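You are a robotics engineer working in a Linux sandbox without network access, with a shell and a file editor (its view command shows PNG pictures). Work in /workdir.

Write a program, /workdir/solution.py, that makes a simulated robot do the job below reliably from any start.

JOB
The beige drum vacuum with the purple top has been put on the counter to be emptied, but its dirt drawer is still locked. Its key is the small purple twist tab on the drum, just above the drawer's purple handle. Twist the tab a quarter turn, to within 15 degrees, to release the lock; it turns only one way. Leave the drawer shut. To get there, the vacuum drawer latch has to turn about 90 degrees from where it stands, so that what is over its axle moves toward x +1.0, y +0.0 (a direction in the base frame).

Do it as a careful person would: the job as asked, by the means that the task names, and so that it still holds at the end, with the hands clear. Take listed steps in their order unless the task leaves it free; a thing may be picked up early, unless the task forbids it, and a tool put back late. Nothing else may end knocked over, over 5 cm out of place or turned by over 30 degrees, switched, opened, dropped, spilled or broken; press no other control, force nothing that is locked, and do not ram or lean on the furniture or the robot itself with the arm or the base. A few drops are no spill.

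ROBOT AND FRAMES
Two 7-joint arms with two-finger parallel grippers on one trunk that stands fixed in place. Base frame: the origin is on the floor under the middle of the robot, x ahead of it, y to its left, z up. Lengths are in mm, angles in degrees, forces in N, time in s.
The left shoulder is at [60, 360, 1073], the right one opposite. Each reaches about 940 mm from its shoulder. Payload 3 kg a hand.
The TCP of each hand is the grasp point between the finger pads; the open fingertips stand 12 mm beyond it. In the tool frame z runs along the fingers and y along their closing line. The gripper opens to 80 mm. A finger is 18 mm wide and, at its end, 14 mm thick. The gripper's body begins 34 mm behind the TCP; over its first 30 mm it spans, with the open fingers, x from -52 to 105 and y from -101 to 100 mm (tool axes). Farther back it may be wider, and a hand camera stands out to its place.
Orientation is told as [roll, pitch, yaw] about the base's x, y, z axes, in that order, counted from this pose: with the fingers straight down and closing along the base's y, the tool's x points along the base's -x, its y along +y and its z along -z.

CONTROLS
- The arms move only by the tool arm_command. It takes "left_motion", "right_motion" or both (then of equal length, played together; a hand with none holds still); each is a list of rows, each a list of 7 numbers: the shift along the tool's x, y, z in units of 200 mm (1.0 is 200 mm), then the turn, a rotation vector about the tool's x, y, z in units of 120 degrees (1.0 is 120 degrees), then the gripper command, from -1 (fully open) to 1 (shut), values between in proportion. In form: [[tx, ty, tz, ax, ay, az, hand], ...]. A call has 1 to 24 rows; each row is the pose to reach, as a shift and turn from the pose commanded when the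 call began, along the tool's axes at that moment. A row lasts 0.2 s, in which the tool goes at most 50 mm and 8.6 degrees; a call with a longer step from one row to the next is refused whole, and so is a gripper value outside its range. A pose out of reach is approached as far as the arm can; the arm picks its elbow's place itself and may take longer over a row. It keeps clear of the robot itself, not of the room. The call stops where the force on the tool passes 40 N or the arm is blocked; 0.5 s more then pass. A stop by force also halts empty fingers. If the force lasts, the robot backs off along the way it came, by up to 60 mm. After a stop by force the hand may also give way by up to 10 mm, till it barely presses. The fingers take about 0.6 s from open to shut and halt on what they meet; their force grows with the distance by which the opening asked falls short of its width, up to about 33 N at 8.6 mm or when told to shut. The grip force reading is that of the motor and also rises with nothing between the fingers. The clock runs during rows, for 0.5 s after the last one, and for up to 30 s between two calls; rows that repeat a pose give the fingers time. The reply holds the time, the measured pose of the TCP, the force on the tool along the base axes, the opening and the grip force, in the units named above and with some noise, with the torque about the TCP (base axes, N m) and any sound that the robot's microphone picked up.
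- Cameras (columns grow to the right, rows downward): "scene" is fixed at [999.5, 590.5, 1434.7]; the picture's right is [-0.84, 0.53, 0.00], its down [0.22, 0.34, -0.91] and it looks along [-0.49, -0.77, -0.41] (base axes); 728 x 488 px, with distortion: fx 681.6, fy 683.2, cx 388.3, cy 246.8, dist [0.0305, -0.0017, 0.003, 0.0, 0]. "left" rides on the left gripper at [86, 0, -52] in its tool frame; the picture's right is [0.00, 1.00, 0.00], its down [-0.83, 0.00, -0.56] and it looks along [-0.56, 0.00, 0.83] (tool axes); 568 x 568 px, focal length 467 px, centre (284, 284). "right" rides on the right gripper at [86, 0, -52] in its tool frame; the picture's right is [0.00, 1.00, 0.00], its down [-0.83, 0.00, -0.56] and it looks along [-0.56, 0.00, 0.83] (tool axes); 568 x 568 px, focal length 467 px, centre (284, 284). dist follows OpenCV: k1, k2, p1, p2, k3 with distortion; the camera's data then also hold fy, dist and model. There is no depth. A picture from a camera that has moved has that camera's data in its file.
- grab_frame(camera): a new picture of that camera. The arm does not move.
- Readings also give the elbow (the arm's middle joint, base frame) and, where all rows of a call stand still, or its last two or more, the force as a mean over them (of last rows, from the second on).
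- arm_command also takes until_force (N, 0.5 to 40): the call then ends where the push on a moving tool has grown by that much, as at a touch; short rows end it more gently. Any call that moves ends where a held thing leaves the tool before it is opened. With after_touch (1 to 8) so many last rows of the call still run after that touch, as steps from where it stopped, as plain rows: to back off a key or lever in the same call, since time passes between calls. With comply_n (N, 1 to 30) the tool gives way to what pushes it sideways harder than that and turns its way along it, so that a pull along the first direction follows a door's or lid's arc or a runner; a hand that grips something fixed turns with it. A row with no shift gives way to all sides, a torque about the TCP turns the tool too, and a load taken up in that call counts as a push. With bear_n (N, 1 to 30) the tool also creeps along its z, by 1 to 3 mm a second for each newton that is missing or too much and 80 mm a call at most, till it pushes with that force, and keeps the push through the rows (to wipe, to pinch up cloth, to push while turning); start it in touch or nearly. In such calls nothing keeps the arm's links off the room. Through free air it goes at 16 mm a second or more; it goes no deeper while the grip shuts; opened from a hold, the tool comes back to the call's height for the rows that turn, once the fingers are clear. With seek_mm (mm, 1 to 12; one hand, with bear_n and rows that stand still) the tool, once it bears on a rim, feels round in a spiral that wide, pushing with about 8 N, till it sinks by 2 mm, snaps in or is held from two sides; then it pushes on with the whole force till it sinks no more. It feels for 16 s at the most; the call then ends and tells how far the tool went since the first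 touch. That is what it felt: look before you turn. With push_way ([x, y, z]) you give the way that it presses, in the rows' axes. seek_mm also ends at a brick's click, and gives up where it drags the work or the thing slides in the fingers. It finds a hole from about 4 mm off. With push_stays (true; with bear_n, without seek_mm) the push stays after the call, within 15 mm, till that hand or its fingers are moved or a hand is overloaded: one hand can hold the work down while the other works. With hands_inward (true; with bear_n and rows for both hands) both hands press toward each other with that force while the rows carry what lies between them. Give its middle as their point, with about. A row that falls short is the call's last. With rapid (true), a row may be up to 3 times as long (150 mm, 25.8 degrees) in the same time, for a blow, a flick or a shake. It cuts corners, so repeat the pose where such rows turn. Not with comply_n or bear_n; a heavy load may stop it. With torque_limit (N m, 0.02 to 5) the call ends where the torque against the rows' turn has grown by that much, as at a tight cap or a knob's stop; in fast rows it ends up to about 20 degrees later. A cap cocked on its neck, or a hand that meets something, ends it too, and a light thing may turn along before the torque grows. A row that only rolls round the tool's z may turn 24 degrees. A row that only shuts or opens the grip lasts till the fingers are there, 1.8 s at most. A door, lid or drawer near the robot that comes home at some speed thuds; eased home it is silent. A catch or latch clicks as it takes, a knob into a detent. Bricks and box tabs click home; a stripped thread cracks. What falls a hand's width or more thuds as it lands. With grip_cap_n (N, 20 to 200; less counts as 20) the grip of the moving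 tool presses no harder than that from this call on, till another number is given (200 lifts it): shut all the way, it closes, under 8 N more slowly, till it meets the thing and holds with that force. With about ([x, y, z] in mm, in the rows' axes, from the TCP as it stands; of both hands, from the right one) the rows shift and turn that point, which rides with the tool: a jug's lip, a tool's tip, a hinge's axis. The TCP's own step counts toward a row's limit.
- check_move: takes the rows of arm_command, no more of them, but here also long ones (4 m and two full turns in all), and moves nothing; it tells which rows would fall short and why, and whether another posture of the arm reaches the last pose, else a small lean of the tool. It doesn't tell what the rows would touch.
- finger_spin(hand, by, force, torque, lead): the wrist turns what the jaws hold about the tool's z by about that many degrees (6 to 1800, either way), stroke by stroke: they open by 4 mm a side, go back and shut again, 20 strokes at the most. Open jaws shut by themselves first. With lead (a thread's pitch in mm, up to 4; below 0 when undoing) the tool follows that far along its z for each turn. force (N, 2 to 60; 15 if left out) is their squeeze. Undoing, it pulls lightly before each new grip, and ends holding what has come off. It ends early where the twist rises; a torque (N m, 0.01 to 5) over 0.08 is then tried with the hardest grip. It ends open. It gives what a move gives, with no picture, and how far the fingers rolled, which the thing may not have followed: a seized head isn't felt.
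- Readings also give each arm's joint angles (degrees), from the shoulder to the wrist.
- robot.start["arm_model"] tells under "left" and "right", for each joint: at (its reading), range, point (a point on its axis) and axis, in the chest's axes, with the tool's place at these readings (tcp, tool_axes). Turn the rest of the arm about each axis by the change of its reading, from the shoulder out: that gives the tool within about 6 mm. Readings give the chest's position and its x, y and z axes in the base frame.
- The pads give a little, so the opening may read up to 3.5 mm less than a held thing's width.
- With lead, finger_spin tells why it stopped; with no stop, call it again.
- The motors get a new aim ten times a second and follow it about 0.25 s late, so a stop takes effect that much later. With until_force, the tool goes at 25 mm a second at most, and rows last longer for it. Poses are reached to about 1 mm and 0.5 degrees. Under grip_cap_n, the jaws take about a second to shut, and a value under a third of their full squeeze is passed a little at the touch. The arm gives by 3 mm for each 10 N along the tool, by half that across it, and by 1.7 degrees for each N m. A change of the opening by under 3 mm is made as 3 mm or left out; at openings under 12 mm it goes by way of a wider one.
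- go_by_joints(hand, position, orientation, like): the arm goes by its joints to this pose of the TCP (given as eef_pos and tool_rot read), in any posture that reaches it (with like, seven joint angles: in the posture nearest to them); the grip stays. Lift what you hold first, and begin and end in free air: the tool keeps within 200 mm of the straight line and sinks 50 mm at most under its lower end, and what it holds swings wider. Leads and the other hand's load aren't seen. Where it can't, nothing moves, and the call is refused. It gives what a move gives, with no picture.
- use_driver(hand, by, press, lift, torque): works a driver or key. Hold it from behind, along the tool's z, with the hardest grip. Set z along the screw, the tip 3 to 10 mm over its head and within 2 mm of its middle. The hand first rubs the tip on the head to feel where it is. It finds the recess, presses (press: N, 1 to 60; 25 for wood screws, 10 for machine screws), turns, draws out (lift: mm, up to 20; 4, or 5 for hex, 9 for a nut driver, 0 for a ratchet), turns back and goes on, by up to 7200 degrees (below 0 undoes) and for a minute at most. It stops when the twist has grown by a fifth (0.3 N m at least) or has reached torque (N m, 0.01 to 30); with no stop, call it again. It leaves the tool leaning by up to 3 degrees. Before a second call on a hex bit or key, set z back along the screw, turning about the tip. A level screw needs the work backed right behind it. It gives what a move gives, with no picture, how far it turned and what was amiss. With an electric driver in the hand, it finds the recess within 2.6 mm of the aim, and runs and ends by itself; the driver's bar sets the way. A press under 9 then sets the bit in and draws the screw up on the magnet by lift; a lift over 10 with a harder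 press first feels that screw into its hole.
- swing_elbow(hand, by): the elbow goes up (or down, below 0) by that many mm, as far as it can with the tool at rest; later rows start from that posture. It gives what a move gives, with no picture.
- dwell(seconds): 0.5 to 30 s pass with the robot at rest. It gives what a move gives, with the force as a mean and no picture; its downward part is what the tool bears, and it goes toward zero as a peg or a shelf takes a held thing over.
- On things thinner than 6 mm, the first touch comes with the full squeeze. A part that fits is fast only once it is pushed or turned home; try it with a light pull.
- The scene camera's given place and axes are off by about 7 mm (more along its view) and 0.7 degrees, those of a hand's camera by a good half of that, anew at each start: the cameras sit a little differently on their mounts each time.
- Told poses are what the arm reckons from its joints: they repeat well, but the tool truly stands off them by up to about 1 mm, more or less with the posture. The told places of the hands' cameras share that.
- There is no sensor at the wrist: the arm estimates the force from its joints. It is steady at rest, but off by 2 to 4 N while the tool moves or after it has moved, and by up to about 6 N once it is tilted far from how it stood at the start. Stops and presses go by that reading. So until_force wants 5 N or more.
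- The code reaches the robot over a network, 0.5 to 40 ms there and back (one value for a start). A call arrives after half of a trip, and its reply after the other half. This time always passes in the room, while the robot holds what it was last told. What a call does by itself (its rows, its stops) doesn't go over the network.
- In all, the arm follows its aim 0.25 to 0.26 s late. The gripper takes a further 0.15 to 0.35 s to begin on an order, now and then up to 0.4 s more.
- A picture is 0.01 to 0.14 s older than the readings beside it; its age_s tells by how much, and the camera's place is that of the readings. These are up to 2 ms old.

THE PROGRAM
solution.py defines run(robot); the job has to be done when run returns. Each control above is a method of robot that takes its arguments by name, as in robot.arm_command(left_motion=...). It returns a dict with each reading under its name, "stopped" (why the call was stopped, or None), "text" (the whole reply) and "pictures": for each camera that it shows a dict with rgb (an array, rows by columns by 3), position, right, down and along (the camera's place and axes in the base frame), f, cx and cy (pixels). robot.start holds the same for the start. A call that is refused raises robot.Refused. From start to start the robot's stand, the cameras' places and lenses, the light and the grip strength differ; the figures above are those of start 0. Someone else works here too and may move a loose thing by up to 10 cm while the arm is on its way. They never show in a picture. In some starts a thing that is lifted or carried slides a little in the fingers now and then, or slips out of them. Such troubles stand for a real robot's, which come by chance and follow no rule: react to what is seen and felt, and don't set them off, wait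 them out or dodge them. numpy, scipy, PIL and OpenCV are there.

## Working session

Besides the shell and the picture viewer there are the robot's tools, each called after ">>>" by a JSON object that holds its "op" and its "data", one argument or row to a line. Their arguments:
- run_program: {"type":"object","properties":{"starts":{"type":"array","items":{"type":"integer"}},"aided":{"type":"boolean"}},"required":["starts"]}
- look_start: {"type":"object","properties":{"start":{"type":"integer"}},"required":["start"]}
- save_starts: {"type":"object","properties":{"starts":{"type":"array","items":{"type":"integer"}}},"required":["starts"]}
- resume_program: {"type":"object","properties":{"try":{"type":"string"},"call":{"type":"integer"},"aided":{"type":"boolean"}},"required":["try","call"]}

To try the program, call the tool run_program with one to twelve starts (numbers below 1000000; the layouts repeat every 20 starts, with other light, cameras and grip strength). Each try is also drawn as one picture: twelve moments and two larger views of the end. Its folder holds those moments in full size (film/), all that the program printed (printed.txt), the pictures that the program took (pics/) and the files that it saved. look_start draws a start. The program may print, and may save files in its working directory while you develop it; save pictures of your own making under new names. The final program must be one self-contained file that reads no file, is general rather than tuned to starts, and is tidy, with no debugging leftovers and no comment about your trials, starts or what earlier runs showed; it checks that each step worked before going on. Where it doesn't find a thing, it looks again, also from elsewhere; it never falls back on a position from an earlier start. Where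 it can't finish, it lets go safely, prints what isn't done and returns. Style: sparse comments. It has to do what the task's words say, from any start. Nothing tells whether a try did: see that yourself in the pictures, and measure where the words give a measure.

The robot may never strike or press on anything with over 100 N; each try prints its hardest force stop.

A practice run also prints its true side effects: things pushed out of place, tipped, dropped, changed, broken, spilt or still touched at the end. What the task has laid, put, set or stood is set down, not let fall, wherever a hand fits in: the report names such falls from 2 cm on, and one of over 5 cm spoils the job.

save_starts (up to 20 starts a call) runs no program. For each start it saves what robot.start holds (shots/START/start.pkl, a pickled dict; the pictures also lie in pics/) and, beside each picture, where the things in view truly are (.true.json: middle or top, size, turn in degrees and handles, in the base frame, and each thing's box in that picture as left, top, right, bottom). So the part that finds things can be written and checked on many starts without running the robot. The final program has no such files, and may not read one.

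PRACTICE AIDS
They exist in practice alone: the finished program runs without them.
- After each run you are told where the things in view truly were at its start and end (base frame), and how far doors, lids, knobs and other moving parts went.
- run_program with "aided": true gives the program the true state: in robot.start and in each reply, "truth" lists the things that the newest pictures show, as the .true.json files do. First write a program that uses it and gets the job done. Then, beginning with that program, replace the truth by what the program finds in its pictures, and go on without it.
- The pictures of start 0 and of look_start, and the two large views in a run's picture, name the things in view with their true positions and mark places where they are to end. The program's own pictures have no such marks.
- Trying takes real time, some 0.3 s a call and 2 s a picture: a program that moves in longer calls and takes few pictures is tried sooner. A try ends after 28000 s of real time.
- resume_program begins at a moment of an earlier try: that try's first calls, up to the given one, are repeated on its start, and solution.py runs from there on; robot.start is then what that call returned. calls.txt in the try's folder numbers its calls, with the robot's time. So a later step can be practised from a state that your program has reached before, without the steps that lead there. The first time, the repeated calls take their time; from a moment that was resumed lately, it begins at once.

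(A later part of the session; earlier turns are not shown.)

```bash
cd /workdir; python - <<'E'
import json,pickle,numpy as np
from PIL import Image
ims=[]
for i in range(20):
    s=pickle.load(open(f'/workdir/shots/{i}/start.pkl','rb'))
    t=json.load(open(f'/workdir/shots/{i}/pics/000_scene.true.json'))
    l=[x for x in t['things'] if 'latch' in x['name']][0]
    print(i,l['pivot'],l['centre'],l['axis'],l['now'],s['pictures']['scene']['position'],s['pictures']['scene']['rgb'].shape,s['pictures']['scene']['model'],s['pictures']['left']['rgb'].shape,s['pictures']['left']['f'],s['left_tool_rot'],[x['name'] for x in t['things']][1:])
    ims.append(Image.fromarray(s['pictures']['scene']['rgb']).resize((485,325)))
for k in range(2):
    M=Image.new('RGB',(485*3,325*4))
    for j,im in enumerate(ims[k*10:k*10+10]): M.paste(im,((j%3)*485,(j//3)*325))
    M.save(f'pics/m{k}.png')
E
```

```text
0 [869.0, 0.0, 1071.0] [867.0, 0.0, 1047.0] [0.0, 1.0, 0.0] -0.0 [ 999.5  590.5 1434.7] (488, 728, 3) radial (568, 568, 3) 467.1 [0.0, 0.1, 0.0] ['vacuum switch']
1 [819.0, -50.0, 1071.0] [817.0, -50.0, 1047.0] [0.0, 1.0, 0.0] -0.0 [ 899.1  545.4 1294.8] (488, 728, 3) radial (568, 568, 3) 467.1 [0.0, 0.0, 0.0] ['vacuum switch', 'drum vacuum', 'vacuum dirt drawer']
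2 [819.0, 0.0, 1071.0] [817.0, 0.0, 1047.0] [0.0, 1.0, 0.0] -0.0 [ 945.7  597.3 1354.2] (488, 728, 3) radial (568, 568, 3) 467.1 [0.0, 0.0, 0.0] ['vacuum switch']
3 [869.0, 0.0, 1071.0] [867.0, 0.0, 1047.0] [0.0, 1.0, 0.0] -0.0 [1054.4 -632.4 1399.8] (488, 728, 3) radial (568, 568, 3) 467.1 [0.0, 0.0, 0.0] []
4 [819.0, -50.0, 1071.0] [818.0, -50.0, 1047.0] [0.0, 1.0, 0.0] -0.0 [ 827.9 -665.6 1360.8] (488, 728, 3) radial (568, 568, 3) 467.1 [0.0, 0.0, 0.0] ['vacuum switch', 'drum vacuum', 'vacuum dirt drawer']
5 [819.0, 0.0, 1071.0] [817.0, 0.0, 1047.0] [0.0, 1.0, 0.0] -0.0 [ 967.9  584.  1351.9] (488, 728, 3) radial (568, 568, 3) 467.1 [0.1, -0.1, 0.0] ['vacuum switch']
6 [869.0, 0.0, 1071.0] [867.0, 0.0, 1047.0] [0.0, 1.0, 0.0] -0.0 [ 756.5 -680.7 1426.9] (488, 728, 3) radial (568, 568, 3) 467.1 [0.1, 0.0, 0.1] []
7 [819.0, -50.0, 1071.0] [817.0, -50.0, 1047.0] [0.0, 1.0, 0.0] -0.0 [ 989.2 -592.2 1372. ] (488, 728, 3) radial (568, 568, 3) 467.1 [-0.2, 0.1, 0.1] ['vacuum switch']
8 [819.0, 0.0, 1071.0] [817.0, 0.0, 1047.0] [0.0, 1.0, 0.0] -0.0 [ 924.  -603.2 1322.8] (488, 728, 3) radial (568, 568, 3) 467.1 [0.1, 0.0, -0.1] ['vacuum switch']
9 [869.0, 0.0, 1071.0] [867.0, 0.0, 1047.0] [0.0, 1.0, 0.0] -0.0 [ 931.3  606.9 1393.7] (488, 728, 3) radial (568, 568, 3) 467.1 [0.0, 0.0, 0.1] []
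10 [819.0, -50.0, 1071.0] [817.0, -50.0, 1047.0] [0.0, 1.0, 0.0] -0.0 [ 959.4  553.9 1266.1] (488, 728, 3) radial (568, 568, 3) 467.1 [0.0, 0.0, 0.0] ['vacuum switch']
11 [819.0, 0.0, 1071.0] [817.0, 0.0, 1047.0] [0.0, 1.0, 0.0] -0.0 [ 854.2  651.8 1425.6] (488, 728, 3) radial (568, 568, 3) 467.1 [0.0, 0.0, 0.1] ['vacuum switch']
12 [869.0, 0.0, 1071.0] [867.0, 0.0, 1047.0] [0.0, 1.0, 0.0] -0.0 [ 816.6 -647.  1311.3] (488, 728, 3) radial (568, 568, 3) 467.1 [0.0, -0.1, 0.1] []
13 [819.0, -50.0, 1071.0] [818.0, -50.0, 1047.0] [0.0, 1.0, 0.0] -0.0 [ 989.8 -674.3 1398.3] (488, 728, 3) radial (568, 568, 3) 467.1 [0.0, 0.0, 0.1] ['vacuum switch']
14 [819.0, 0.0, 1071.0] [817.0, 0.0, 1047.0] [0.0, 1.0, 0.0] -0.0 [1002.1 -622.2 1325.5] (488, 728, 3) radial (568, 568, 3) 467.1 [0.0, 0.0, 0.1] ['vacuum switch', 'vacuum hose inlet']
15 [819.0, -50.0, 1071.0] [817.0, -50.0, 1047.0] [0.0, 1.0, 0.0] -0.0 [ 982.4 -578.6 1299.4] (488, 728, 3) radial (568, 568, 3) 467.1 [0.0, 0.0, 0.0] ['vacuum switch', 'drum vacuum']
16 [819.0, 0.0, 1071.0] [817.0, 0.0, 1047.0] [0.0, 1.0, 0.0] -0.0 [ 130.5 -543.3 1298.9] (488, 728, 3) radial (568, 568, 3) 467.1 [-0.1, 0.1, -0.1] []
17 [819.0, -50.0, 1071.0] [818.0, -50.0, 1047.0] [0.0, 1.0, 0.0] -0.0 [ 992.6  478.2 1412.8] (488, 728, 3) radial (568, 568, 3) 467.1 [0.0, 0.1, 0.2] ['vacuum switch']
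18 [819.0, 0.0, 1071.0] [817.0, 0.0, 1047.0] [0.0, 1.0, 0.0] -0.0 [ 760.2 -646.2 1385. ] (488, 728, 3) radial (568, 568, 3) 467.1 [0.0, -0.1, 0.1] []
19 [819.0, 0.0, 1071.0] [817.0, 0.0, 1047.0] [0.0, 1.0, 0.0] -0.0 [ 939.2  604.8 1438.8] (488, 728, 3) radial (568, 568, 3) 467.1 [0.0, 0.0, 0.0] ['vacuum switch']
```

View /workdir/pics/m0.png

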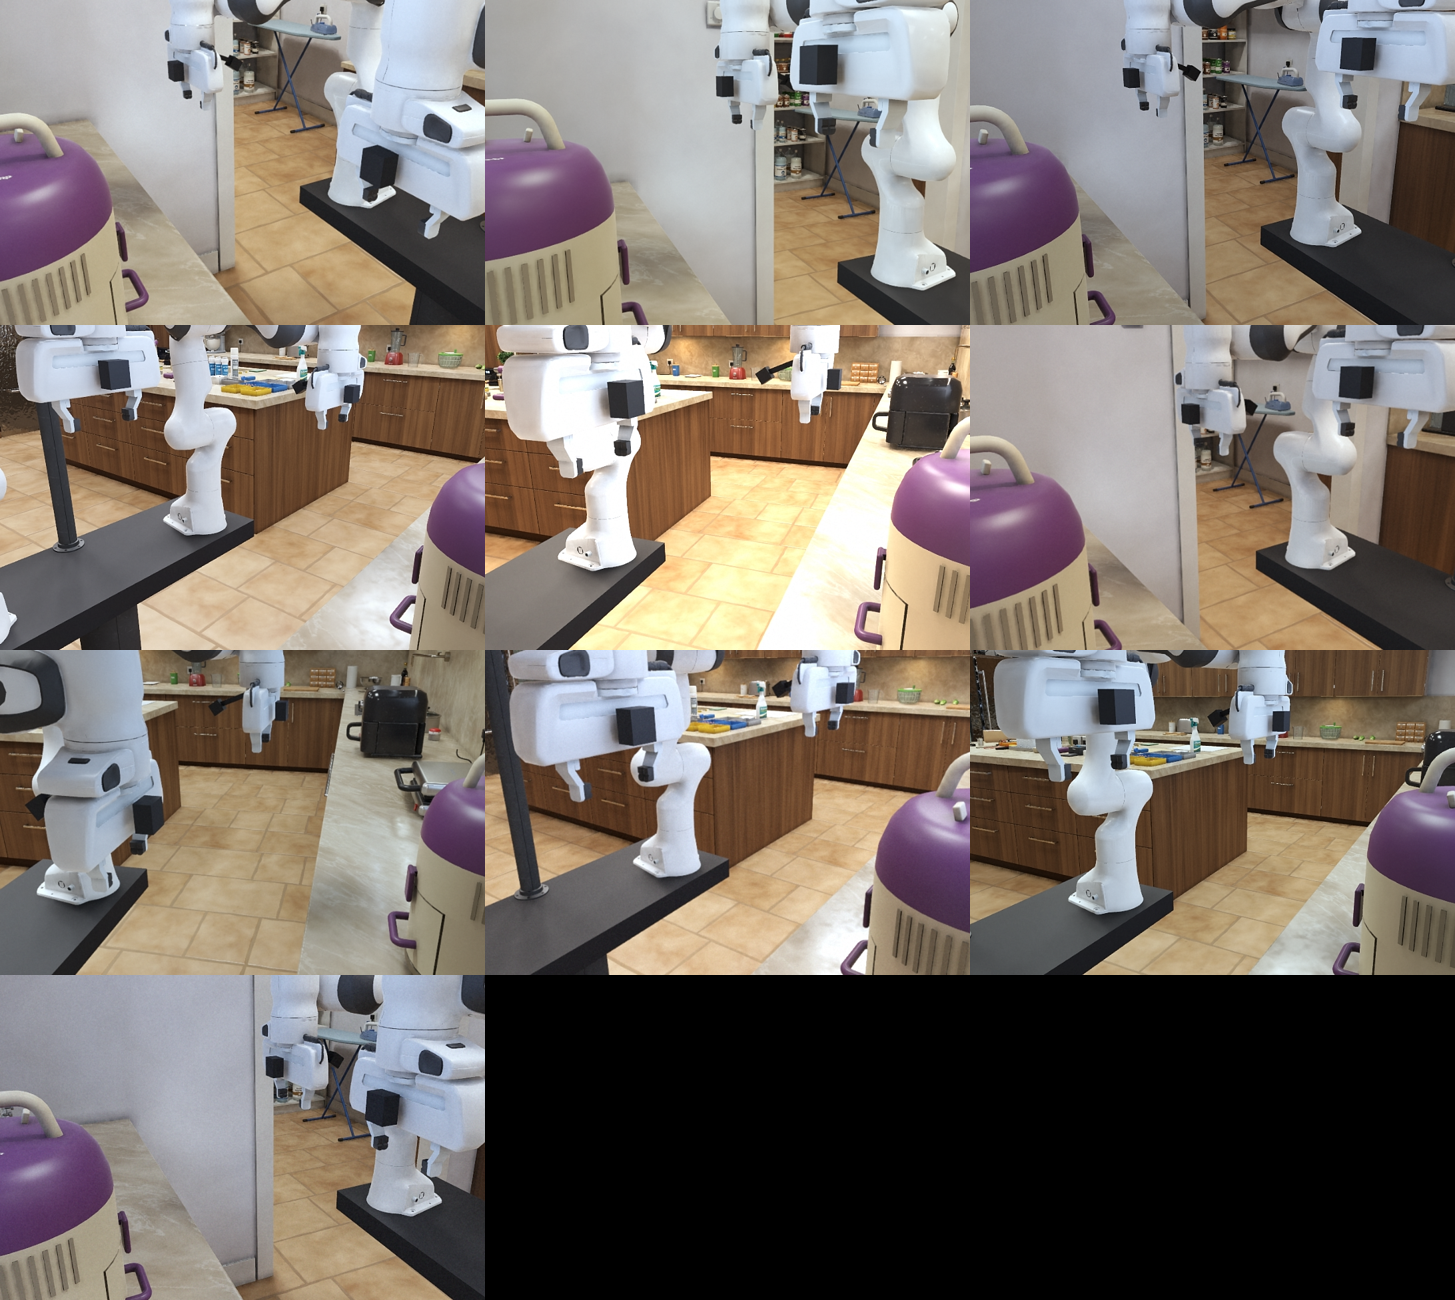

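View /workdir/pics/m1.png

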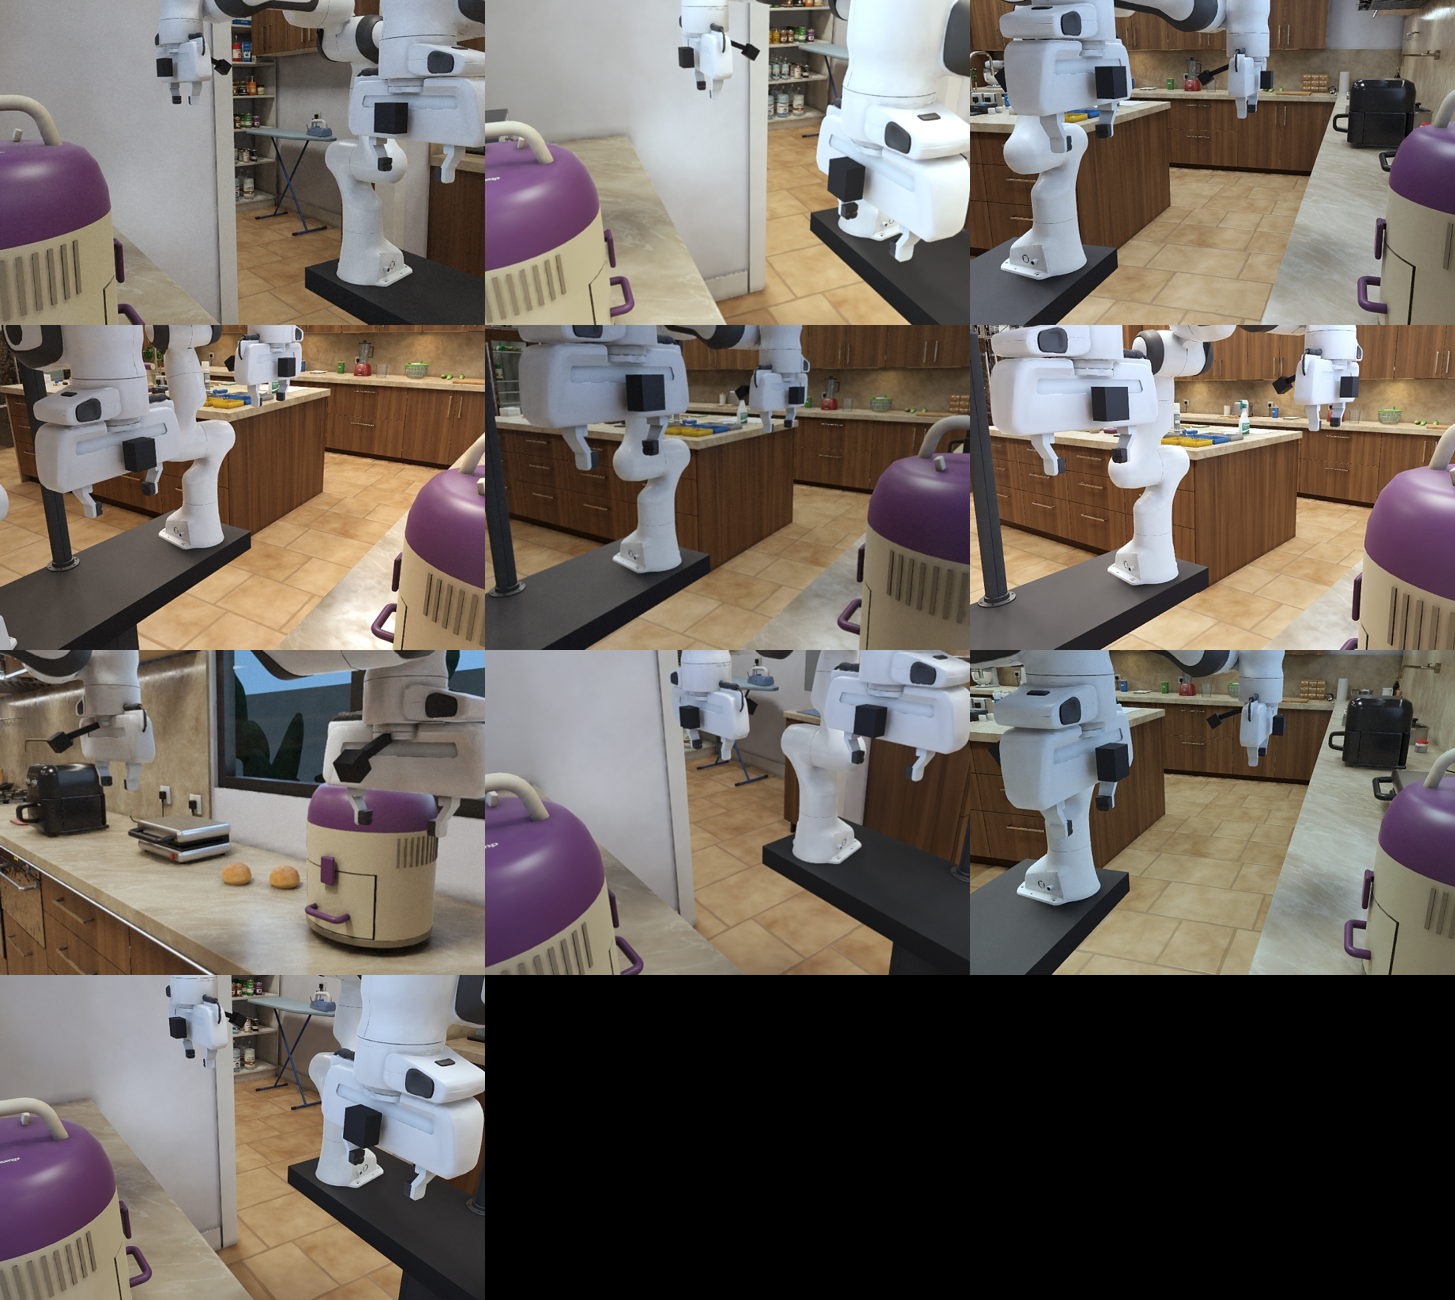

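```bash
cd /workdir; python - <<'E'
import json,pickle,numpy as np
from PIL import Image
M=Image.new('RGB',(1500,1000))
k=0
for i,c in [(4,'scene'),(18,'scene'),(12,'scene'),(11,'scene'),(16,'scene'),(17,'left'),(13,'left'),(15,'right'),(1,'scene'),(6,'scene')]:
    s=pickle.load(open(f'/workdir/shots/{i}/start.pkl','rb'))
    t=json.load(open(f'/workdir/shots/{i}/pics/000_{c}.true.json'))
    l=[x for x in t['things'] if 'latch' in x['name']][0]
    b=l['box'];cx=(b[0]+b[2])//2;cy=(b[1]+b[3])//2
    im=Image.fromarray(s['pictures'][c]['rgb']).crop((cx-30,cy-50,cx+30,cy+50)).resize((300,500),Image.BICUBIC)
    M.paste(im,((k%5)*300,(k//5)*500));k+=1
M.save('pics/z.png')
E
```

```text
(no output)
```

View /workdir/pics/z.png

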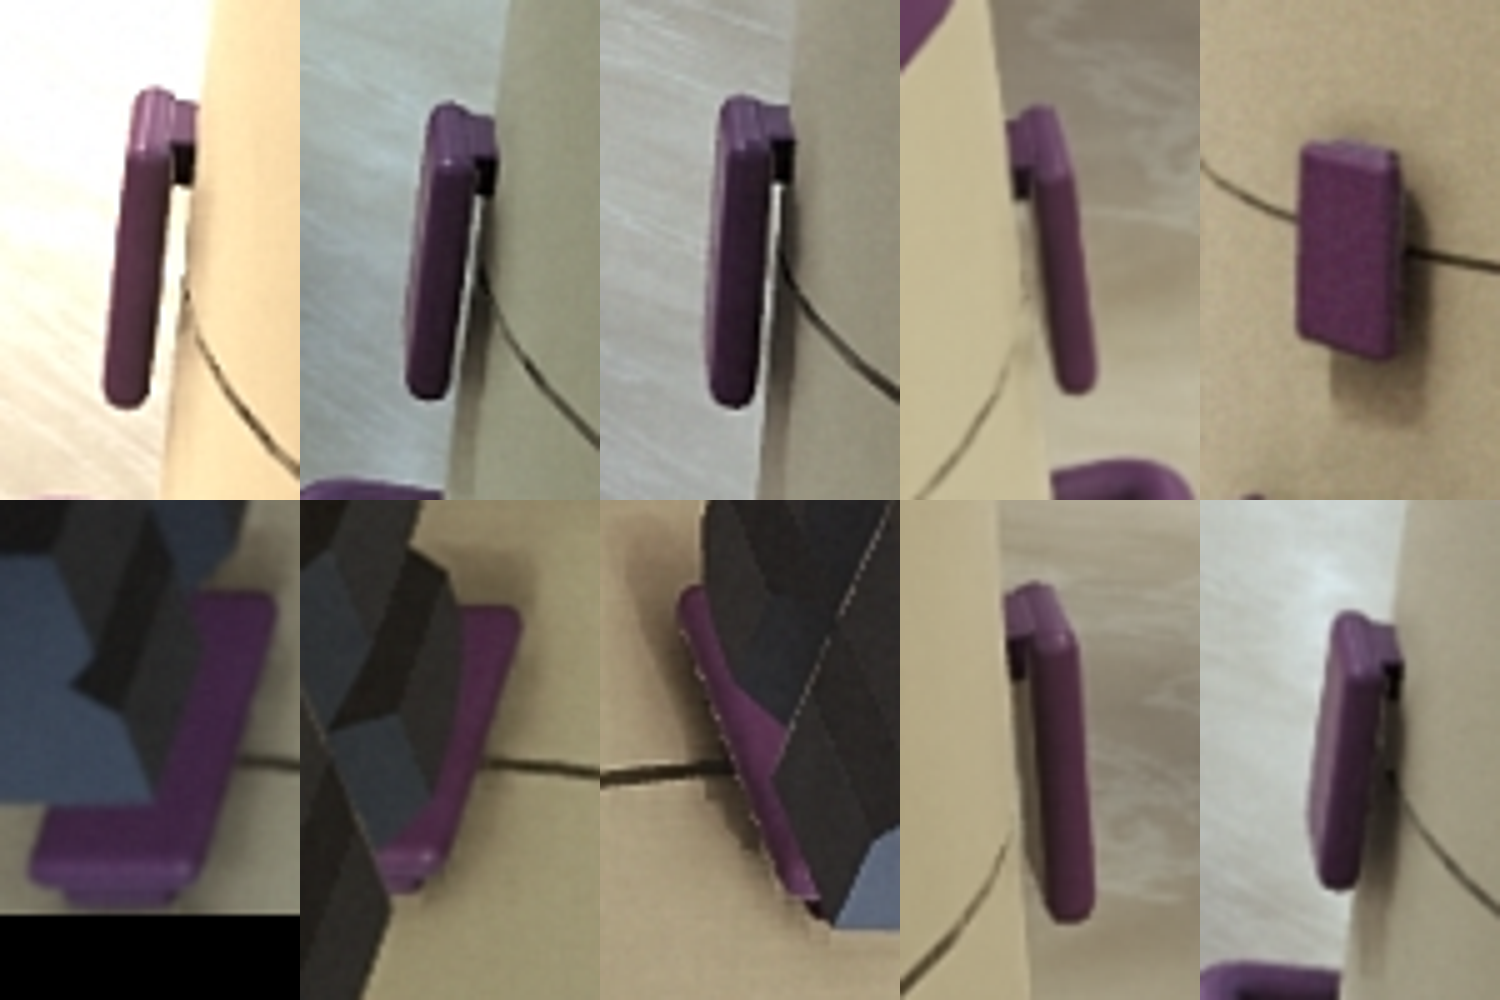

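>>> {"op": "look_start", "data": {
  "start": 16
}}

```text
t: 0.0
left_eef_pos: [486.5, 197.7, 1232.6]
left_tool_rot: [-0.1, 0.1, -0.1]
left_ft_force: [0.0, 0.0, 0.0]
left_torque: [0.0, 0.0, 0.0]
left_grip_width: 79.9
left_gripper_force: 0.1
left_joint angles: [10.0, -18.8, 9.0, 114.7, 3.0, 84.0, 18.2]
left_elbow: [33.0, 351.9, 1398.0]
right_eef_pos: [606.1, -269.7, 1210.0]
right_tool_rot: [0.0, -0.1, -0.1]
right_ft_force: [0.0, 0.0, 0.0]
right_torque: [0.0, 0.0, 0.0]
right_grip_width: 79.9
right_gripper_force: 0.0
right_joint angles: [5.9, -1.7, 3.4, 100.2, 0.1, 81.4, 9.4]
right_elbow: [131.8, -348.0, 1390.9]
chest position: [-0.0, 0.2, 1072.8]
chest axes: [[1.0, 0.0, 0.0], [0.0, 1.0, 0.0], [0.0, 0.0, 1.0]]
pictures: runs/002_start16/pics/000_scene.png, runs/002_start16/pics/000_right.png, runs/002_start16/pics/000_left.png
```

View /workdir/runs/002_start16/pics/000_scene.png

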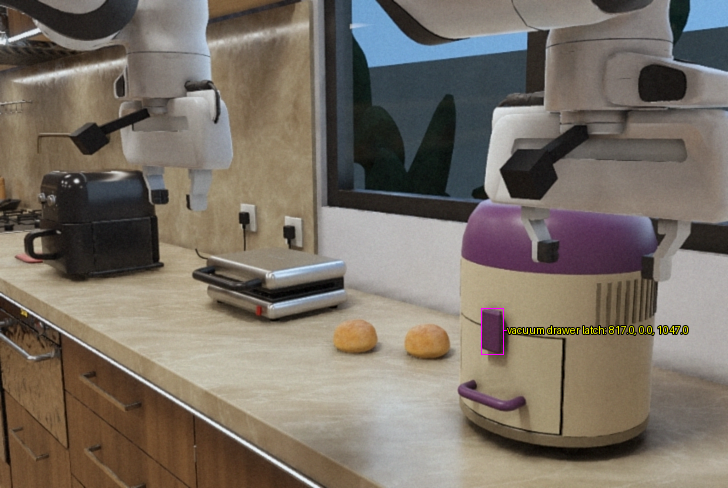

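```bash
mkdir -p /workdir/dev; cd /workdir/dev; cat > kin.py <<'E'
import pickle,numpy as np
from scipy.spatial.transform import Rotation as Rot
from scipy.optimize import least_squares
s=pickle.load(open('/workdir/shots/0/start.pkl','rb'))
AM=s['arm_model'];CH=np.array(s['chest position'])
R0=np.diag([-1.,1,-1])
def fk(h,q):
    m=AM[h];R=np.eye(3);t=np.zeros(3);pts=[]
    for i in range(7):
        p=np.array(m['point'][i]);a=np.array(m['axis'][i]);a=a/np.linalg.norm(a)
        pts.append(R@p+t+CH)
        Ri=Rot.from_rotvec(a*np.radians(q[i]-m['at'][i])).as_matrix()
        t=t+R@(p-Ri@p);R=R@Ri
    return R@np.array(m['tcp'])+t+CH,R@np.array(m['tool_axes']).T,pts
def ik(h,p,R,q0):
    rg=np.array(AM[h]['range'])
    def f(q):
        P,Q,_=fk(h,q)
        return np.r_[P-p,200*Rot.from_matrix(Q@R.T).as_rotvec(),0.003*(q-q0)]
    r=least_squares(f,np.clip(q0,rg[:,0]+4,rg[:,1]-4),bounds=(rg[:,0]+3,rg[:,1]-3),max_nfev=60)
    return r.x,np.linalg.norm(r.fun[:6])
def ori(pitch,yaw=0): return Rot.from_euler('xyz',[0,pitch,yaw],degrees=True).as_matrix()@R0
if __name__=='__main__':
    np.set_printoptions(precision=0,suppress=True)
    for h in ['right','left']:
      for piv in [(869,0),(819,-50),(819,0)]:
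        for nm,p in [('start',(piv[0]-8,piv[1],1030)),('end',(piv[0]-45,piv[1],1079))]:
            q=np.array(AM[h]['at'])
            out=[]
            for pitch in [0,-15,-30,-45,-60,-75,-90,-105]:
                q,e=ik(h,np.array(p,float),ori(pitch),q)
                out.append(f'{pitch}:{e:.0f}')
                if h=='right' and pitch in(-30,-60,-90): print('      ',pitch,q)
            print(h,piv,nm,out)
E
python kin.py
```

```text
       -30 [ 28.  76. -11.  11.  -3.  66.  28.]
       -60 [ 24.  85.  50.   9. -90.  47.  50.]
       -90 [ 26.  87. -12.   9. -90.  26. 104.]
right (869, 0) start ['0:60', '-15:27', '-30:0', '-45:25', '-60:46', '-75:55', '-90:56', '-105:56']
       -30 [ 23.  76.  75.   9. -89.  79.  32.]
       -60 [ 26.  79.  52.   9. -90.  59.  47.]
       -90 [ 28.  84.  -4.   9. -90.  32.  95.]
right (869, 0) end ['0:45', '-15:11', '-30:16', '-45:46', '-60:70', '-75:86', '-90:90', '-105:87']
       -30 [ 20.  78.  78.   9. -90.  83.  30.]
       -60 [ 24.  82.  53.   9. -90.  61.  47.]
       -90 [ 21.  86. -21.   9. -90.   9. 112.]
right (819, -50) start ['0:16', '-15:13', '-30:47', '-45:78', '-60:104', '-75:120', '-90:121', '-105:118']
       -30 [ 22.  73.  78.   9. -90.  92.  30.]
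       -60 [ 26.  76.  55.   9. -90.  74.  44.]
       -90 [ 32.  84.  -1.   9. -91.  54.  93.]
right (819, -50) end ['0:2', '-15:28', '-30:62', '-45:95', '-60:124', '-75:146', '-90:154', '-105:147']
       -30 [ 24.  79.  75.   9. -90.  79.  33.]
       -60 [ 27.  82.  49.   9. -90.  58.  51.]
       -90 [ 30.  88. -10.   9. -90.  37. 102.]
right (819, 0) start ['0:29', '-15:0', '-30:31', '-45:60', '-60:84', '-75:98', '-90:100', '-105:95']
       -30 [ 25.  74.  76.   9. -90.  88.  34.]
       -60 [ 30.  77.  52.   9. -90.  71.  49.]
       -90 [ 35.  84.  -1.   9. -91.  53.  93.]
right (819, 0) end ['0:16', '-15:13', '-30:46', '-45:77', '-60:104', '-75:123', '-90:130', '-105:124']
left (869, 0) start ['0:60', '-15:27', '-30:0', '-45:25', '-60:46', '-75:55', '-90:56', '-105:56']
left (869, 0) end ['0:45', '-15:11', '-30:16', '-45:46', '-60:70', '-75:86', '-90:90', '-105:87']
left (819, -50) start ['0:45', '-15:12', '-30:13', '-45:40', '-60:61', '-75:73', '-90:75', '-105:70']
left (819, -50) end ['0:31', '-15:0', '-30:28', '-45:57', '-60:81', '-75:98', '-90:104', '-105:99']
left (819, 0) start ['0:29', '-15:0', '-30:31', '-45:60', '-60:84', '-75:98', '-90:100', '-105:95']
left (819, 0) end ['0:16', '-15:13', '-30:46', '-45:77', '-60:104', '-75:123', '-90:130', '-105:124']
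```

```bash
cd /workdir/dev; cat > k2.py <<'E'
from kin import *
np.set_printoptions(precision=0,suppress=True)
rng=np.random.default_rng(0)
h='right'
for piv in [(869,0),(819,-50)]:
    for nm,p in [('start',(piv[0]-8,piv[1],1030)),('end',(piv[0]-45,piv[1],1079))]:
        for pitch in [-15,-30,-45,-60,-75,-90,-105]:
            sols=[]
            for k in range(8):
                q0=np.array(AM[h]['at'])+(rng.normal(size=7)*[30,20,40,10,50,20,50] if k else 0)+[20,30,0,-20,0,50,0]
                q,e=ik(h,np.array(p,float),ori(pitch),q0)
                sols.append((round(e),k,q))
            sols.sort(key=lambda a:a[:2])
            print(piv,nm,pitch,sols[0][0],sols[0][2],sum(a[0]<2 for a in sols),fk(h,sols[0][2])[2][3])
E
python k2.py
```

```text
(869, 0) start -15 27 [27. 66. -7. 27.  0. 69. 25.] 0 [ 350. -221. 1128.]
(869, 0) start -30 0 [29. 59. -7. 42. -9. 52. 31.] 7 [ 338. -216. 1164.]
(869, 0) start -45 0 [ 35.  51. -16.  64. -19.  27.  43.] 8 [ 314. -208. 1211.]
(869, 0) start -60 0 [ 34.  50. -16.  68. -58.  15.  79.] 7 [ 316. -216. 1216.]
(869, 0) start -75 0 [  16.   50.   14.   68. -117.   31.  116.] 7 [ 335. -259. 1217.]
(869, 0) start -90 0 [  -8.   65.   58.   75. -161.   56.  116.] 7 [ 373. -336. 1164.]
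(869, 0) start -105 0 [-16.  94.  85.  74. 157.  62. 105.] 1 [ 385. -367. 1042.]
(869, 0) end -15 11 [29. 61. -8. 27.  0. 77. 26.] 0 [ 342. -217. 1154.]
(869, 0) end -30 0 [ 31.  45.  -7.  60. -12.  49.  33.] 8 [ 305. -222. 1239.]
(869, 0) end -45 0 [ 37.  40. -14.  75. -25.  27.  47.] 7 [ 283. -219. 1265.]
(869, 0) end -60 0 [ 33.  39. -12.  78. -65.  18.  83.] 7 [ 287. -231. 1269.]
(869, 0) end -75 0 [ 68.  61. -70.  83. -45.  -6. 102.] 7 [ 240. -119. 1199.]
(869, 0) end -90 0 [ -13.   56.   60.   86. -155.   59.  116.] 7 [ 354. -355. 1214.]
(869, 0) end -105 0 [  44.   43.  -19.   83. -138.   53. -203.] 1 [ 273. -189. 1251.]
(819, -50) start -15 0 [26. 46. -3. 59. -4. 61. 25.] 8 [ 320. -241. 1231.]
(819, -50) start -30 0 [ 30.  38.  -8.  79. -12.  36.  33.] 8 [ 291. -241. 1271.]
(819, -50) start -45 0 [ 36.  37. -17.  89. -29.  17.  51.] 8 [ 277. -232. 1280.]
(819, -50) start -60 0 [ 32.  37. -14.  86. -83.  13. 101.] 8 [ 286. -245. 1279.]
(819, -50) start -75 0 [ 71.  67. -67.  97.   7. -18.  56.] 7 [ 228.  -96. 1166.]
(819, -50) start -90 0 [ 73.  85. -72.  92.  40. -24.  43.] 4 [ 228.  -80. 1076.]
(819, -50) start -105 0 [-31.  96.  85.  95. 155.  67. 101.] 2 [ 372. -449. 1033.]
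(819, -50) end -15 0 [27. 36. -3. 70. -5. 61. 27.] 8 [ 287. -250. 1281.]
(819, -50) end -30 0 [ 30.  29.  -6.  87. -15.  38.  35.] 8 [ 258. -256. 1311.]
(819, -50) end -45 0 [ 34.  26. -12.  96. -37.  20.  55.] 8 [ 246. -256. 1320.]
(819, -50) end -60 0 [ 23.  26.  -1.  95. -87.  19.  98.] 8 [ 257. -278. 1320.]
(819, -50) end -75 0 [ -18.   37.   54.   99. -131.   45.  116.] 7 [ 299. -368. 1295.]
(819, -50) end -90 0 [ 80.  75. -72. 103.  34. -27.  41.] 7 [ 194.  -67. 1129.]
(819, -50) end -105 0 [ 77.  95. -79.  92.  63. -30.  33.] 6 [ 209.  -72. 1031.]
```

```bash
cd /workdir; cat > dev/base.py <<'E'
import pickle
import numpy as np
from scipy.spatial.transform import Rotation as Rot
np.set_printoptions(precision=1,suppress=True)
R0=np.diag([-1.,1,-1])
def ori(pitch,yaw=0,roll=0): return Rot.from_euler('xyz',[roll,pitch,yaw],degrees=True).as_matrix()@R0
class A:
    def __init__(s,robot):
        s.r=robot;s.last=robot.start;s.n=0
    def pose(s,h):
        return np.array(s.last[h+'_eef_pos'],float),Rot.from_euler('xyz',s.last[h+'_tool_rot'],degrees=True).as_matrix()@R0
    def rows(s,h,poses,w):
        p0,Q0=s.pose(h)
        return [list(map(float,np.r_[Q0.T@(p-p0)/200,np.degrees(Rot.from_matrix(Q0.T@Q).as_rotvec())/120,1-w/40])) for p,Q in poses]
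    def line(s,h,p,Q,step=35,turn=6):
        p0,Q0=s.pose(h);p=np.array(p,float);rv=Rot.from_matrix(Q@Q0.T).as_rotvec()
        n=max(1,int(np.ceil(max(np.linalg.norm(p-p0)/step,np.degrees(np.linalg.norm(rv))/turn))))
        return [(p0+(p-p0)*k/n,Rot.from_rotvec(rv*k/n).as_matrix()@Q0) for k in range(1,n+1)]
    def play(s,h,poses,w,tag='',**kw):
        s.last=s.r.arm_command(**{h+'_motion':s.rows(h,poses,w)},**kw)
        L=s.last
        print(tag,'t',L['t'],'want',poses[-1][0],'got',L[h+'_eef_pos'],L[h+'_tool_rot'],'F',L[h+'_ft_force'],'T',L[h+'_torque'],'w',L[h+'_grip_width'],L[h+'_gripper_force'],'q',L[h+'_joint angles'],'stop',L['stopped'],list(L.get('pictures',{})),[(t['now']) for t in L.get('truth',[]) if 'latch' in t['name']])
        return L
    def go(s,h,p,Q,w=80,tag='',step=35,**kw):
        return s.play(h,s.line(h,p,Q,step),w,tag,**kw)
    def snap(s,cam,name):
        r=s.r.grab_frame(camera=cam)
        pickle.dump({'r':r,'last':{k:v for k,v in s.last.items() if k!='pictures'}},open(name+'.pkl','wb'))
        print(name,[(t['now'],t['pivot']) for t in r.get('truth',[]) if 'latch' in t['name']])
        return r
E
cat dev/base.py > solution.py; cat >> solution.py <<'E'
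def run(robot):
    a=A(robot)
    l=[t for t in robot.start['truth'] if 'latch' in t['name']][0]
    P=np.array(l['pivot'])
    p,Q=a.pose('left')
    L=a.go('left',[500,420,1230],Q);print(L['text'])
    h='right'
    a.go(h,[600,-80,1120],ori(-40));a.snap(h,'far')
    a.go(h,P+[-130,0,10],ori(-50));a.snap(h,'mid')
    a.go(h,P+[-60,0,-20],ori(-55));a.snap(h,'near')
    a.go(h,P+[-70,-50,-20],ori(-45,35));a.snap(h,'side')
    a.go(h,P+[-60,0,-20],ori(-55))
    G=P+[-10,0,-38]
    a.go(h,G+[-30,0,0],ori(-60),w=50)
    L=a.go(h,G+[8,0,0],ori(-60),w=50,step=4,until_force=6,tag='touch');print(L['text']);a.snap(h,'touch')
    p,Q=a.pose(h)
    a.go(h,p+[-2,0,0],ori(-60),w=50)
    p,Q=a.pose(h)
    L=a.play(h,[(p,Q)],0,grip_cap_n=20,tag='shut');print(L['text']);a.snap(h,'grip');a.snap('scene','gripS')
    p,Q=a.pose(h)
    def arc(th,k): 
        return P+Rot.from_euler('y',th,degrees=True).apply(p-P),Rot.from_euler('y',th*k,degrees=True).as_matrix()@Q
    L=a.play(h,[arc(t,1) for t in range(3,31,3)],0,tag='turn');print(L['text']);a.snap(h,'t30');a.snap('scene','t30S')
    p,Q=a.pose(h)
    a.play(h,[(p,Q)],50,tag='open')
    robot.dwell(seconds=3);a.snap(h,'t30open')
    a.go(h,p+[-50,0,0],Q,w=50);a.snap(h,'t30back');a.snap('scene','endS')
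E
```

```text
(no output)
```

>>> {"op": "run_program", "data": {
  "starts": [0],
  "aided": true
}}

```text
start 0: the program ran to its end; ended at 25 s after 26 calls; force stops 1, the hardest at 40 N; side effects: none; picture: runs/003_start0/film.png
truly, at the start (base frame, mm): vacuum drawer latch middle [867.0, 0.0, 1047.0], turned to -0.0 degrees (shut 0.0, open 100.0); vacuum switch middle [968.0, -55.0, 1218.0], turned to -0.0 degrees (shut 0.0, open 36.0)
truly, at the end (base frame, mm): vacuum drawer latch middle [856.0, 0.0, 1051.0], turned to 29.1 degrees (shut 0.0, open 100.0); vacuum dirt drawer middle [947.0, 0.0, 974.0], slid to 0.0 (shut 0.0, open 200.0); drum vacuum middle [1010.0, 0.0, 1078.0], turned -90.0 degrees; vacuum switch middle [968.0, -55.0, 1218.0], turned to -0.0 degrees (shut 0.0, open 36.0)
truly, parts that move: vacuum drawer latch turns from 0 (shut) to 100 (open) degrees: -0 at the start, -0 to 29.1 on the way, 29.1 at the end; vacuum switch turns from 0 (shut) to 36 (open) degrees: -0 at the start, -0 to -0 on the way, -0 at the end; vacuum dirt drawer slides from 0 (shut) to 200 (open) mm: 0 at the start, 0 to 0 on the way, 0 at the end
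6.6
left_eef_pos: [500.0, 420.2, 1229.7]
left_tool_rot: [0.0, 0.1, 0.0]
left_ft_force: [-0.1, -0.4, 0.0]
left_mean force: [-0.02, -0.34, -0.16]
left_torque: [0.2, 0.18, -0.1]
left_grip_width: 79.9
left_gripper_force: 0.0
left_joint angles: [-2.8, -20.8, -4.1, 117.1, -1.5, 83.7, -6.5]
left_elbow: [25.0, 364.0, 1398.0]
right_eef_pos: [860.3, -0.4, 1033.4]
right_tool_rot: [0.1, -60.0, -0.1]
right_ft_force: [0.8, -3.4, 3.8]
right_mean force: [0.73, -3.18, 3.91]
right_torque: [0.32, 0.32, 0.27]
right_grip_width: 32.0
right_gripper_force: 19.5
right_joint angles: [19.9, 48.9, 6.5, 66.6, -77.8, 23.9, 84.9]
right_elbow: [330.8, -251.9, 1219.0]
right joints allow a turn about the tool's z of: [110.0, -290.0]
chest position: [-0.1, -0.0, 1073.0]
chest axes: [[1.0, 0.0, 0.0], [0.0, 1.0, 0.0], [0.0, 0.0, 1.0]]
stops so far: 1, the hardest at 40 N
grip [(0.0, [869.0, 0.0, 1071.0])]
gripS [(0.0, [869.0, 0.0, 1071.0])]
turn t 19.2 want [ 842.7   -0.4 1042.8] got [842.7, -0.3, 1042.2] [0.0, -29.6, 0.2] F [-1.5, -3.5, 0.1] T [0.36, -0.05, -0.19] w 32.0 19.3 q [12.8, 54.7, 27.6, 51.7, -42.9, 54.5, 42.8] stop None [] [29.1]
t: 19.2
left_eef_pos: [499.9, 420.0, 1229.8]
left_tool_rot: [0.0, 0.1, -0.1]
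left_ft_force: [0.4, -0.5, 0.9]
left_torque: [0.22, 0.23, -0.12]
left_grip_width: 79.9
left_gripper_force: 0.0
left_joint angles: [-2.8, -20.8, -4.1, 117.1, -1.5, 83.7, -6.5]
left_elbow: [25.0, 364.0, 1398.0]
right_eef_pos: [842.7, -0.3, 1042.2]
right_tool_rot: [0.0, -29.6, 0.2]
right_ft_force: [-1.5, -3.5, 0.1]
right_torque: [0.36, -0.05, -0.19]
right_grip_width: 32.0
right_gripper_force: 19.3
right_joint angles: [12.8, 54.7, 27.6, 51.7, -42.9, 54.5, 42.8]
right_elbow: [344.0, -256.0, 1195.8]
right joints allow a turn about the tool's z of: [80.0, -250.0]
chest position: [-0.2, -0.1, 1073.0]
chest axes: [[1.0, 0.0, 0.0001], [0.0, 1.0, 0.0001], [-0.0001, -0.0001, 1.0]]
stops so far: 1, the hardest at 40 N
t30 [(29.1, [869.0, 0.0, 1071.0])]
t30S [(29.1, [869.0, 0.0, 1071.0])]
open t 20.1 want [ 842.7   -0.3 1042.2] got [842.7, -0.2, 1042.2] [0.0, -29.6, 0.2] F [0.4, -1.5, 0.5] T [0.29, -0.02, -0.18] w 49.8 0.1 q [12.8, 54.6, 27.6, 51.8, -42.9, 54.5, 42.8] stop None [] [29.1]
t30open [(29.1, [869.0, 0.0, 1071.0])]
 t 24.5 want [ 792.7   -0.3 1042.2] got [793.2, -1.0, 1042.5] [0.0, -30.2, 0.0] F [-1.1, -1.7, 1.4] T [0.1, -0.01, 0.07] w 49.8 0.1 q [8.8, 42.1, 27.6, 73.5, -44.1, 46.9, 50.8] stop None [] [29.1]
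t30back [(29.1, [869.0, 0.0, 1071.0])]
endS [(29.1, [869.0, 0.0, 1071.0])]
```

```bash
cd /workdir/runs/003_start0; ls -R | head -80; cat calls.txt; grep -E "want|stop|sound|click" printed.txt | cut -c1-330; grep -A25 "^touch t" printed.txt | cut -c1-300 | head -30
```

```text
.:
calls.txt
endS.pkl
far.pkl
film
film.png
grip.pkl
gripS.pkl
mid.pkl
near.pkl
pics
printed.txt
side.pkl
solution.py
t30.pkl
t30S.pkl
t30back.pkl
t30open.pkl
touch.pkl

./film:
00_0s.png
01_5s.png
02_5s.png
03_10s.png
04_17s.png
05_17s.png
06_17s.png
07_19s.png
08_25s.png
09_25s.png
10_25s.png
11_25s.png

./pics:
000_left.json
000_left.png
000_right.json
000_right.png
000_scene.json
000_scene.png
003_right.json
003_right.png
006_right.json
006_right.png
008_right.json
008_right.png
010_right.json
010_right.png
015_right.json
015_right.png
019_right.json
019_right.png
020_scene.json
020_scene.png
022_right.json
022_right.png
023_scene.json
023_scene.png
026_right.json
026_right.png
029_right.json
029_right.png
030_scene.json
030_scene.png
1 1.8 s arm_command
2 3.7 s arm_command
3 3.7 s grab_frame
4 5.2 s arm_command
5 5.2 s grab_frame
6 6.3 s arm_command
7 6.3 s grab_frame
8 8.4 s arm_command
9 8.4 s grab_frame
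10 10.4 s arm_command
11 11.7 s arm_command
12 14.2 s arm_command
13 14.2 s grab_frame
14 14.9 s arm_command
15 16.6 s arm_command
16 16.6 s grab_frame
17 16.6 s grab_frame
18 19.2 s arm_command
19 19.2 s grab_frame
20 19.2 s grab_frame
21 20.1 s arm_command
22 23.6 s dwell
23 23.6 s grab_frame
24 24.5 s arm_command
25 24.5 s grab_frame
26 24.6 s grab_frame
 t 1.8 want [ 500.  420. 1230.] got [499.5, 420.4, 1229.5] [-0.1, 0.0, -0.1] F [0.7, -1.3, 1.4] T [0.11, 0.04, -0.07] w 79.9 0.1 q [-2.8, -20.9, -4.2, 117.3, -1.4, 83.6, -6.6] stop None [] [-0.0]
 t 3.7 want [ 600.  -80. 1120.] got [599.1, -80.0, 1120.1] [0.1, -40.1, -0.3] F [-0.1, -2.2, 2.1] T [0.17, 0.18, 0.19] w 79.9 0.1 q [8.3, -4.5, 19.7, 127.7, -40.6, 25.8, 61.0] stop None [] [-0.0]
 t 5.2 want [ 739.    0. 1081.] got [738.7, 1.0, 1080.9] [-0.3, -49.6, 0.6] F [0.2, -2.9, 1.6] T [0.18, 0.05, 0.06] w 79.9 0.0 q [14.7, 25.6, 16.6, 95.6, -68.1, 29.3, 79.5] stop None [] [-0.0]
 t 6.3 want [ 809.    0. 1051.] got [809.4, -0.6, 1052.0] [0.0, -55.1, -0.1] F [-0.1, -2.9, 1.8] T [0.01, 0.06, 0.01] w 79.9 0.1 q [17.2, 38.2, 11.7, 80.7, -75.7, 26.7, 83.8] stop None [] [-0.0]
 t 8.4 want [ 799.  -50. 1051.] got [799.2, -50.3, 1050.2] [-0.2, -45.5, 35.2] F [0.6, -1.6, 1.2] T [0.1, 0.0, 0.05] w 79.9 0.1 q [-17.8, 43.8, 47.1, 91.2, -46.8, 15.7, 13.7] stop None [] [-0.0]
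 t 10.4 want [ 809.    0. 1051.] got [809.5, 0.2, 1051.6] [0.3, -54.8, -0.6] F [-0.9, -1.6, -0.6] T [0.14, -0.25, 0.08] w 79.9 0.0 q [18.7, 38.1, 9.6, 80.7, -73.7, 26.1, 83.1] stop None [] [-0.0]
 t 11.7 want [ 829.    0. 1033.] got [828.6, 0.1, 1032.2] [-0.6, -59.9, 0.6] F [0.5, -1.4, 3.2] T [0.02, 0.32, 0.08] w 50.2 0.0 q [21.6, 42.6, 4.6, 76.0, -82.9, 23.4, 92.3] stop None [] [-0.0]
touch t 14.2 want [ 867.    0. 1033.] got [862.4, 0.1, 1033.3] [0.0, -60.0, 0.0] F [0.0, -2.3, 2.9] T [0.2, 0.13, 0.16] w 50.2 0.0 q [19.8, 49.5, 6.8, 65.7, -77.3, 24.0, 84.1] stop stopped in row 10 (right hand): the force on the tool passed its limit at 40 N (the readings are from after the stop); the commanded pose is now the 
stops so far: 1, the hardest at 40 N
stopped in row 10 (right hand): the force on the tool passed its limit at 40 N (the readings are from after the stop); the commanded pose is now the measured one
 t 14.9 want [ 860.4    0.1 1033.3] got [860.8, -0.5, 1032.9] [0.1, -60.0, -0.1] F [0.3, -3.1, 3.5] T [0.28, 0.25, 0.26] w 50.2 0.0 q [19.9, 49.0, 6.5, 66.5, -77.7, 23.9, 84.8] stop None [] [-0.0]
shut t 16.6 want [ 860.8   -0.5 1032.9] got [860.3, -0.4, 1033.4] [0.1, -60.0, -0.1] F [0.8, -3.4, 3.8] T [0.32, 0.32, 0.27] w 32.0 19.5 q [19.9, 48.9, 6.5, 66.6, -77.8, 23.9, 84.9] stop None [] [0.0]
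stops so far: 1, the hardest at 40 N
turn t 19.2 want [ 842.7   -0.4 1042.8] got [842.7, -0.3, 1042.2] [0.0, -29.6, 0.2] F [-1.5, -3.5, 0.1] T [0.36, -0.05, -0.19] w 32.0 19.3 q [12.8, 54.7, 27.6, 51.7, -42.9, 54.5, 42.8] stop None [] [29.1]
stops so far: 1, the hardest at 40 N
open t 20.1 want [ 842.7   -0.3 1042.2] got [842.7, -0.2, 1042.2] [0.0, -29.6, 0.2] F [0.4, -1.5, 0.5] T [0.29, -0.02, -0.18] w 49.8 0.1 q [12.8, 54.6, 27.6, 51.8, -42.9, 54.5, 42.8] stop None [] [29.1]
 t 24.5 want [ 792.7   -0.3 1042.2] got [793.2, -1.0, 1042.5] [0.0, -30.2, 0.0] F [-1.1, -1.7, 1.4] T [0.1, -0.01, 0.07] w 49.8 0.1 q [8.8, 42.1, 27.6, 73.5, -44.1, 46.9, 50.8] stop None [] [29.1]
touch t 14.2 want [ 867.    0. 1033.] got [862.4, 0.1, 1033.3] [0.0, -60.0, 0.0] F [0.0, -2.3, 2.9] T [0.2, 0.13, 0.16] w 50.2 0.0 q [19.8, 49.5, 6.8, 65.7, -77.3, 24.0, 84.1] stop stopped in row 10 (right hand): the force on the tool passed its limit at 40 N (the readings are from after the stop); 
t: 14.2
left_eef_pos: [500.0, 420.2, 1229.7]
left_tool_rot: [0.0, 0.1, 0.0]
left_ft_force: [0.2, -0.3, -0.3]
left_torque: [0.21, 0.17, -0.08]
left_grip_width: 79.9
left_gripper_force: 0.0
left_joint angles: [-2.8, -20.8, -4.1, 117.1, -1.5, 83.7, -6.5]
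left_elbow: [25.0, 364.0, 1398.0]
right_eef_pos: [862.4, 0.1, 1033.3]
right_tool_rot: [0.0, -60.0, 0.0]
right_ft_force: [0.0, -2.3, 2.9]
right_torque: [0.2, 0.13, 0.16]
right_grip_width: 50.2
right_gripper_force: 0.0
right_joint angles: [19.8, 49.5, 6.8, 65.7, -77.3, 24.0, 84.1]
right_elbow: [333.0, -252.1, 1215.9]
right joints allow a turn about the tool's z of: [40.0, -290.0]
chest position: [-0.1, -0.0, 1073.0]
chest axes: [[1.0, 0.0, 0.0], [0.0, 1.0, 0.0], [0.0, 0.0, 1.0]]
stops so far: 1, the hardest at 40 N
stopped in row 10 (right hand): the force on the tool passed its limit at 40 N (the readings are from after the stop); the commanded pose is now the measured one
touch [(-0.0, [869.0, 0.0, 1071.0])]
 t 14.9 want [ 860.4    0.1 1033.3] got [860.8, -0.5, 1032.9] [0.1, -60.0, -0.1] F [0.3, -3.1, 3.5] T [0.28, 0.25, 0.26] w 50.2 0.0 q [19.9, 49.0, 6.5, 66.5, -77.7, 23.9, 84.8] stop None [] [-0.0]
shut t 16.6 want [ 860.8   -0.5 1032.9] got [860.3, -0.4, 1033.4] [0.1, -60.0, -0.1] F [0.8, -3.4, 3.8] T [0.32, 0.32, 0.27] w 32.0 19.5 q [19.9, 48.9, 6.5, 66.6, -77.8, 23.9, 84.9] stop None [] [0.0]
```

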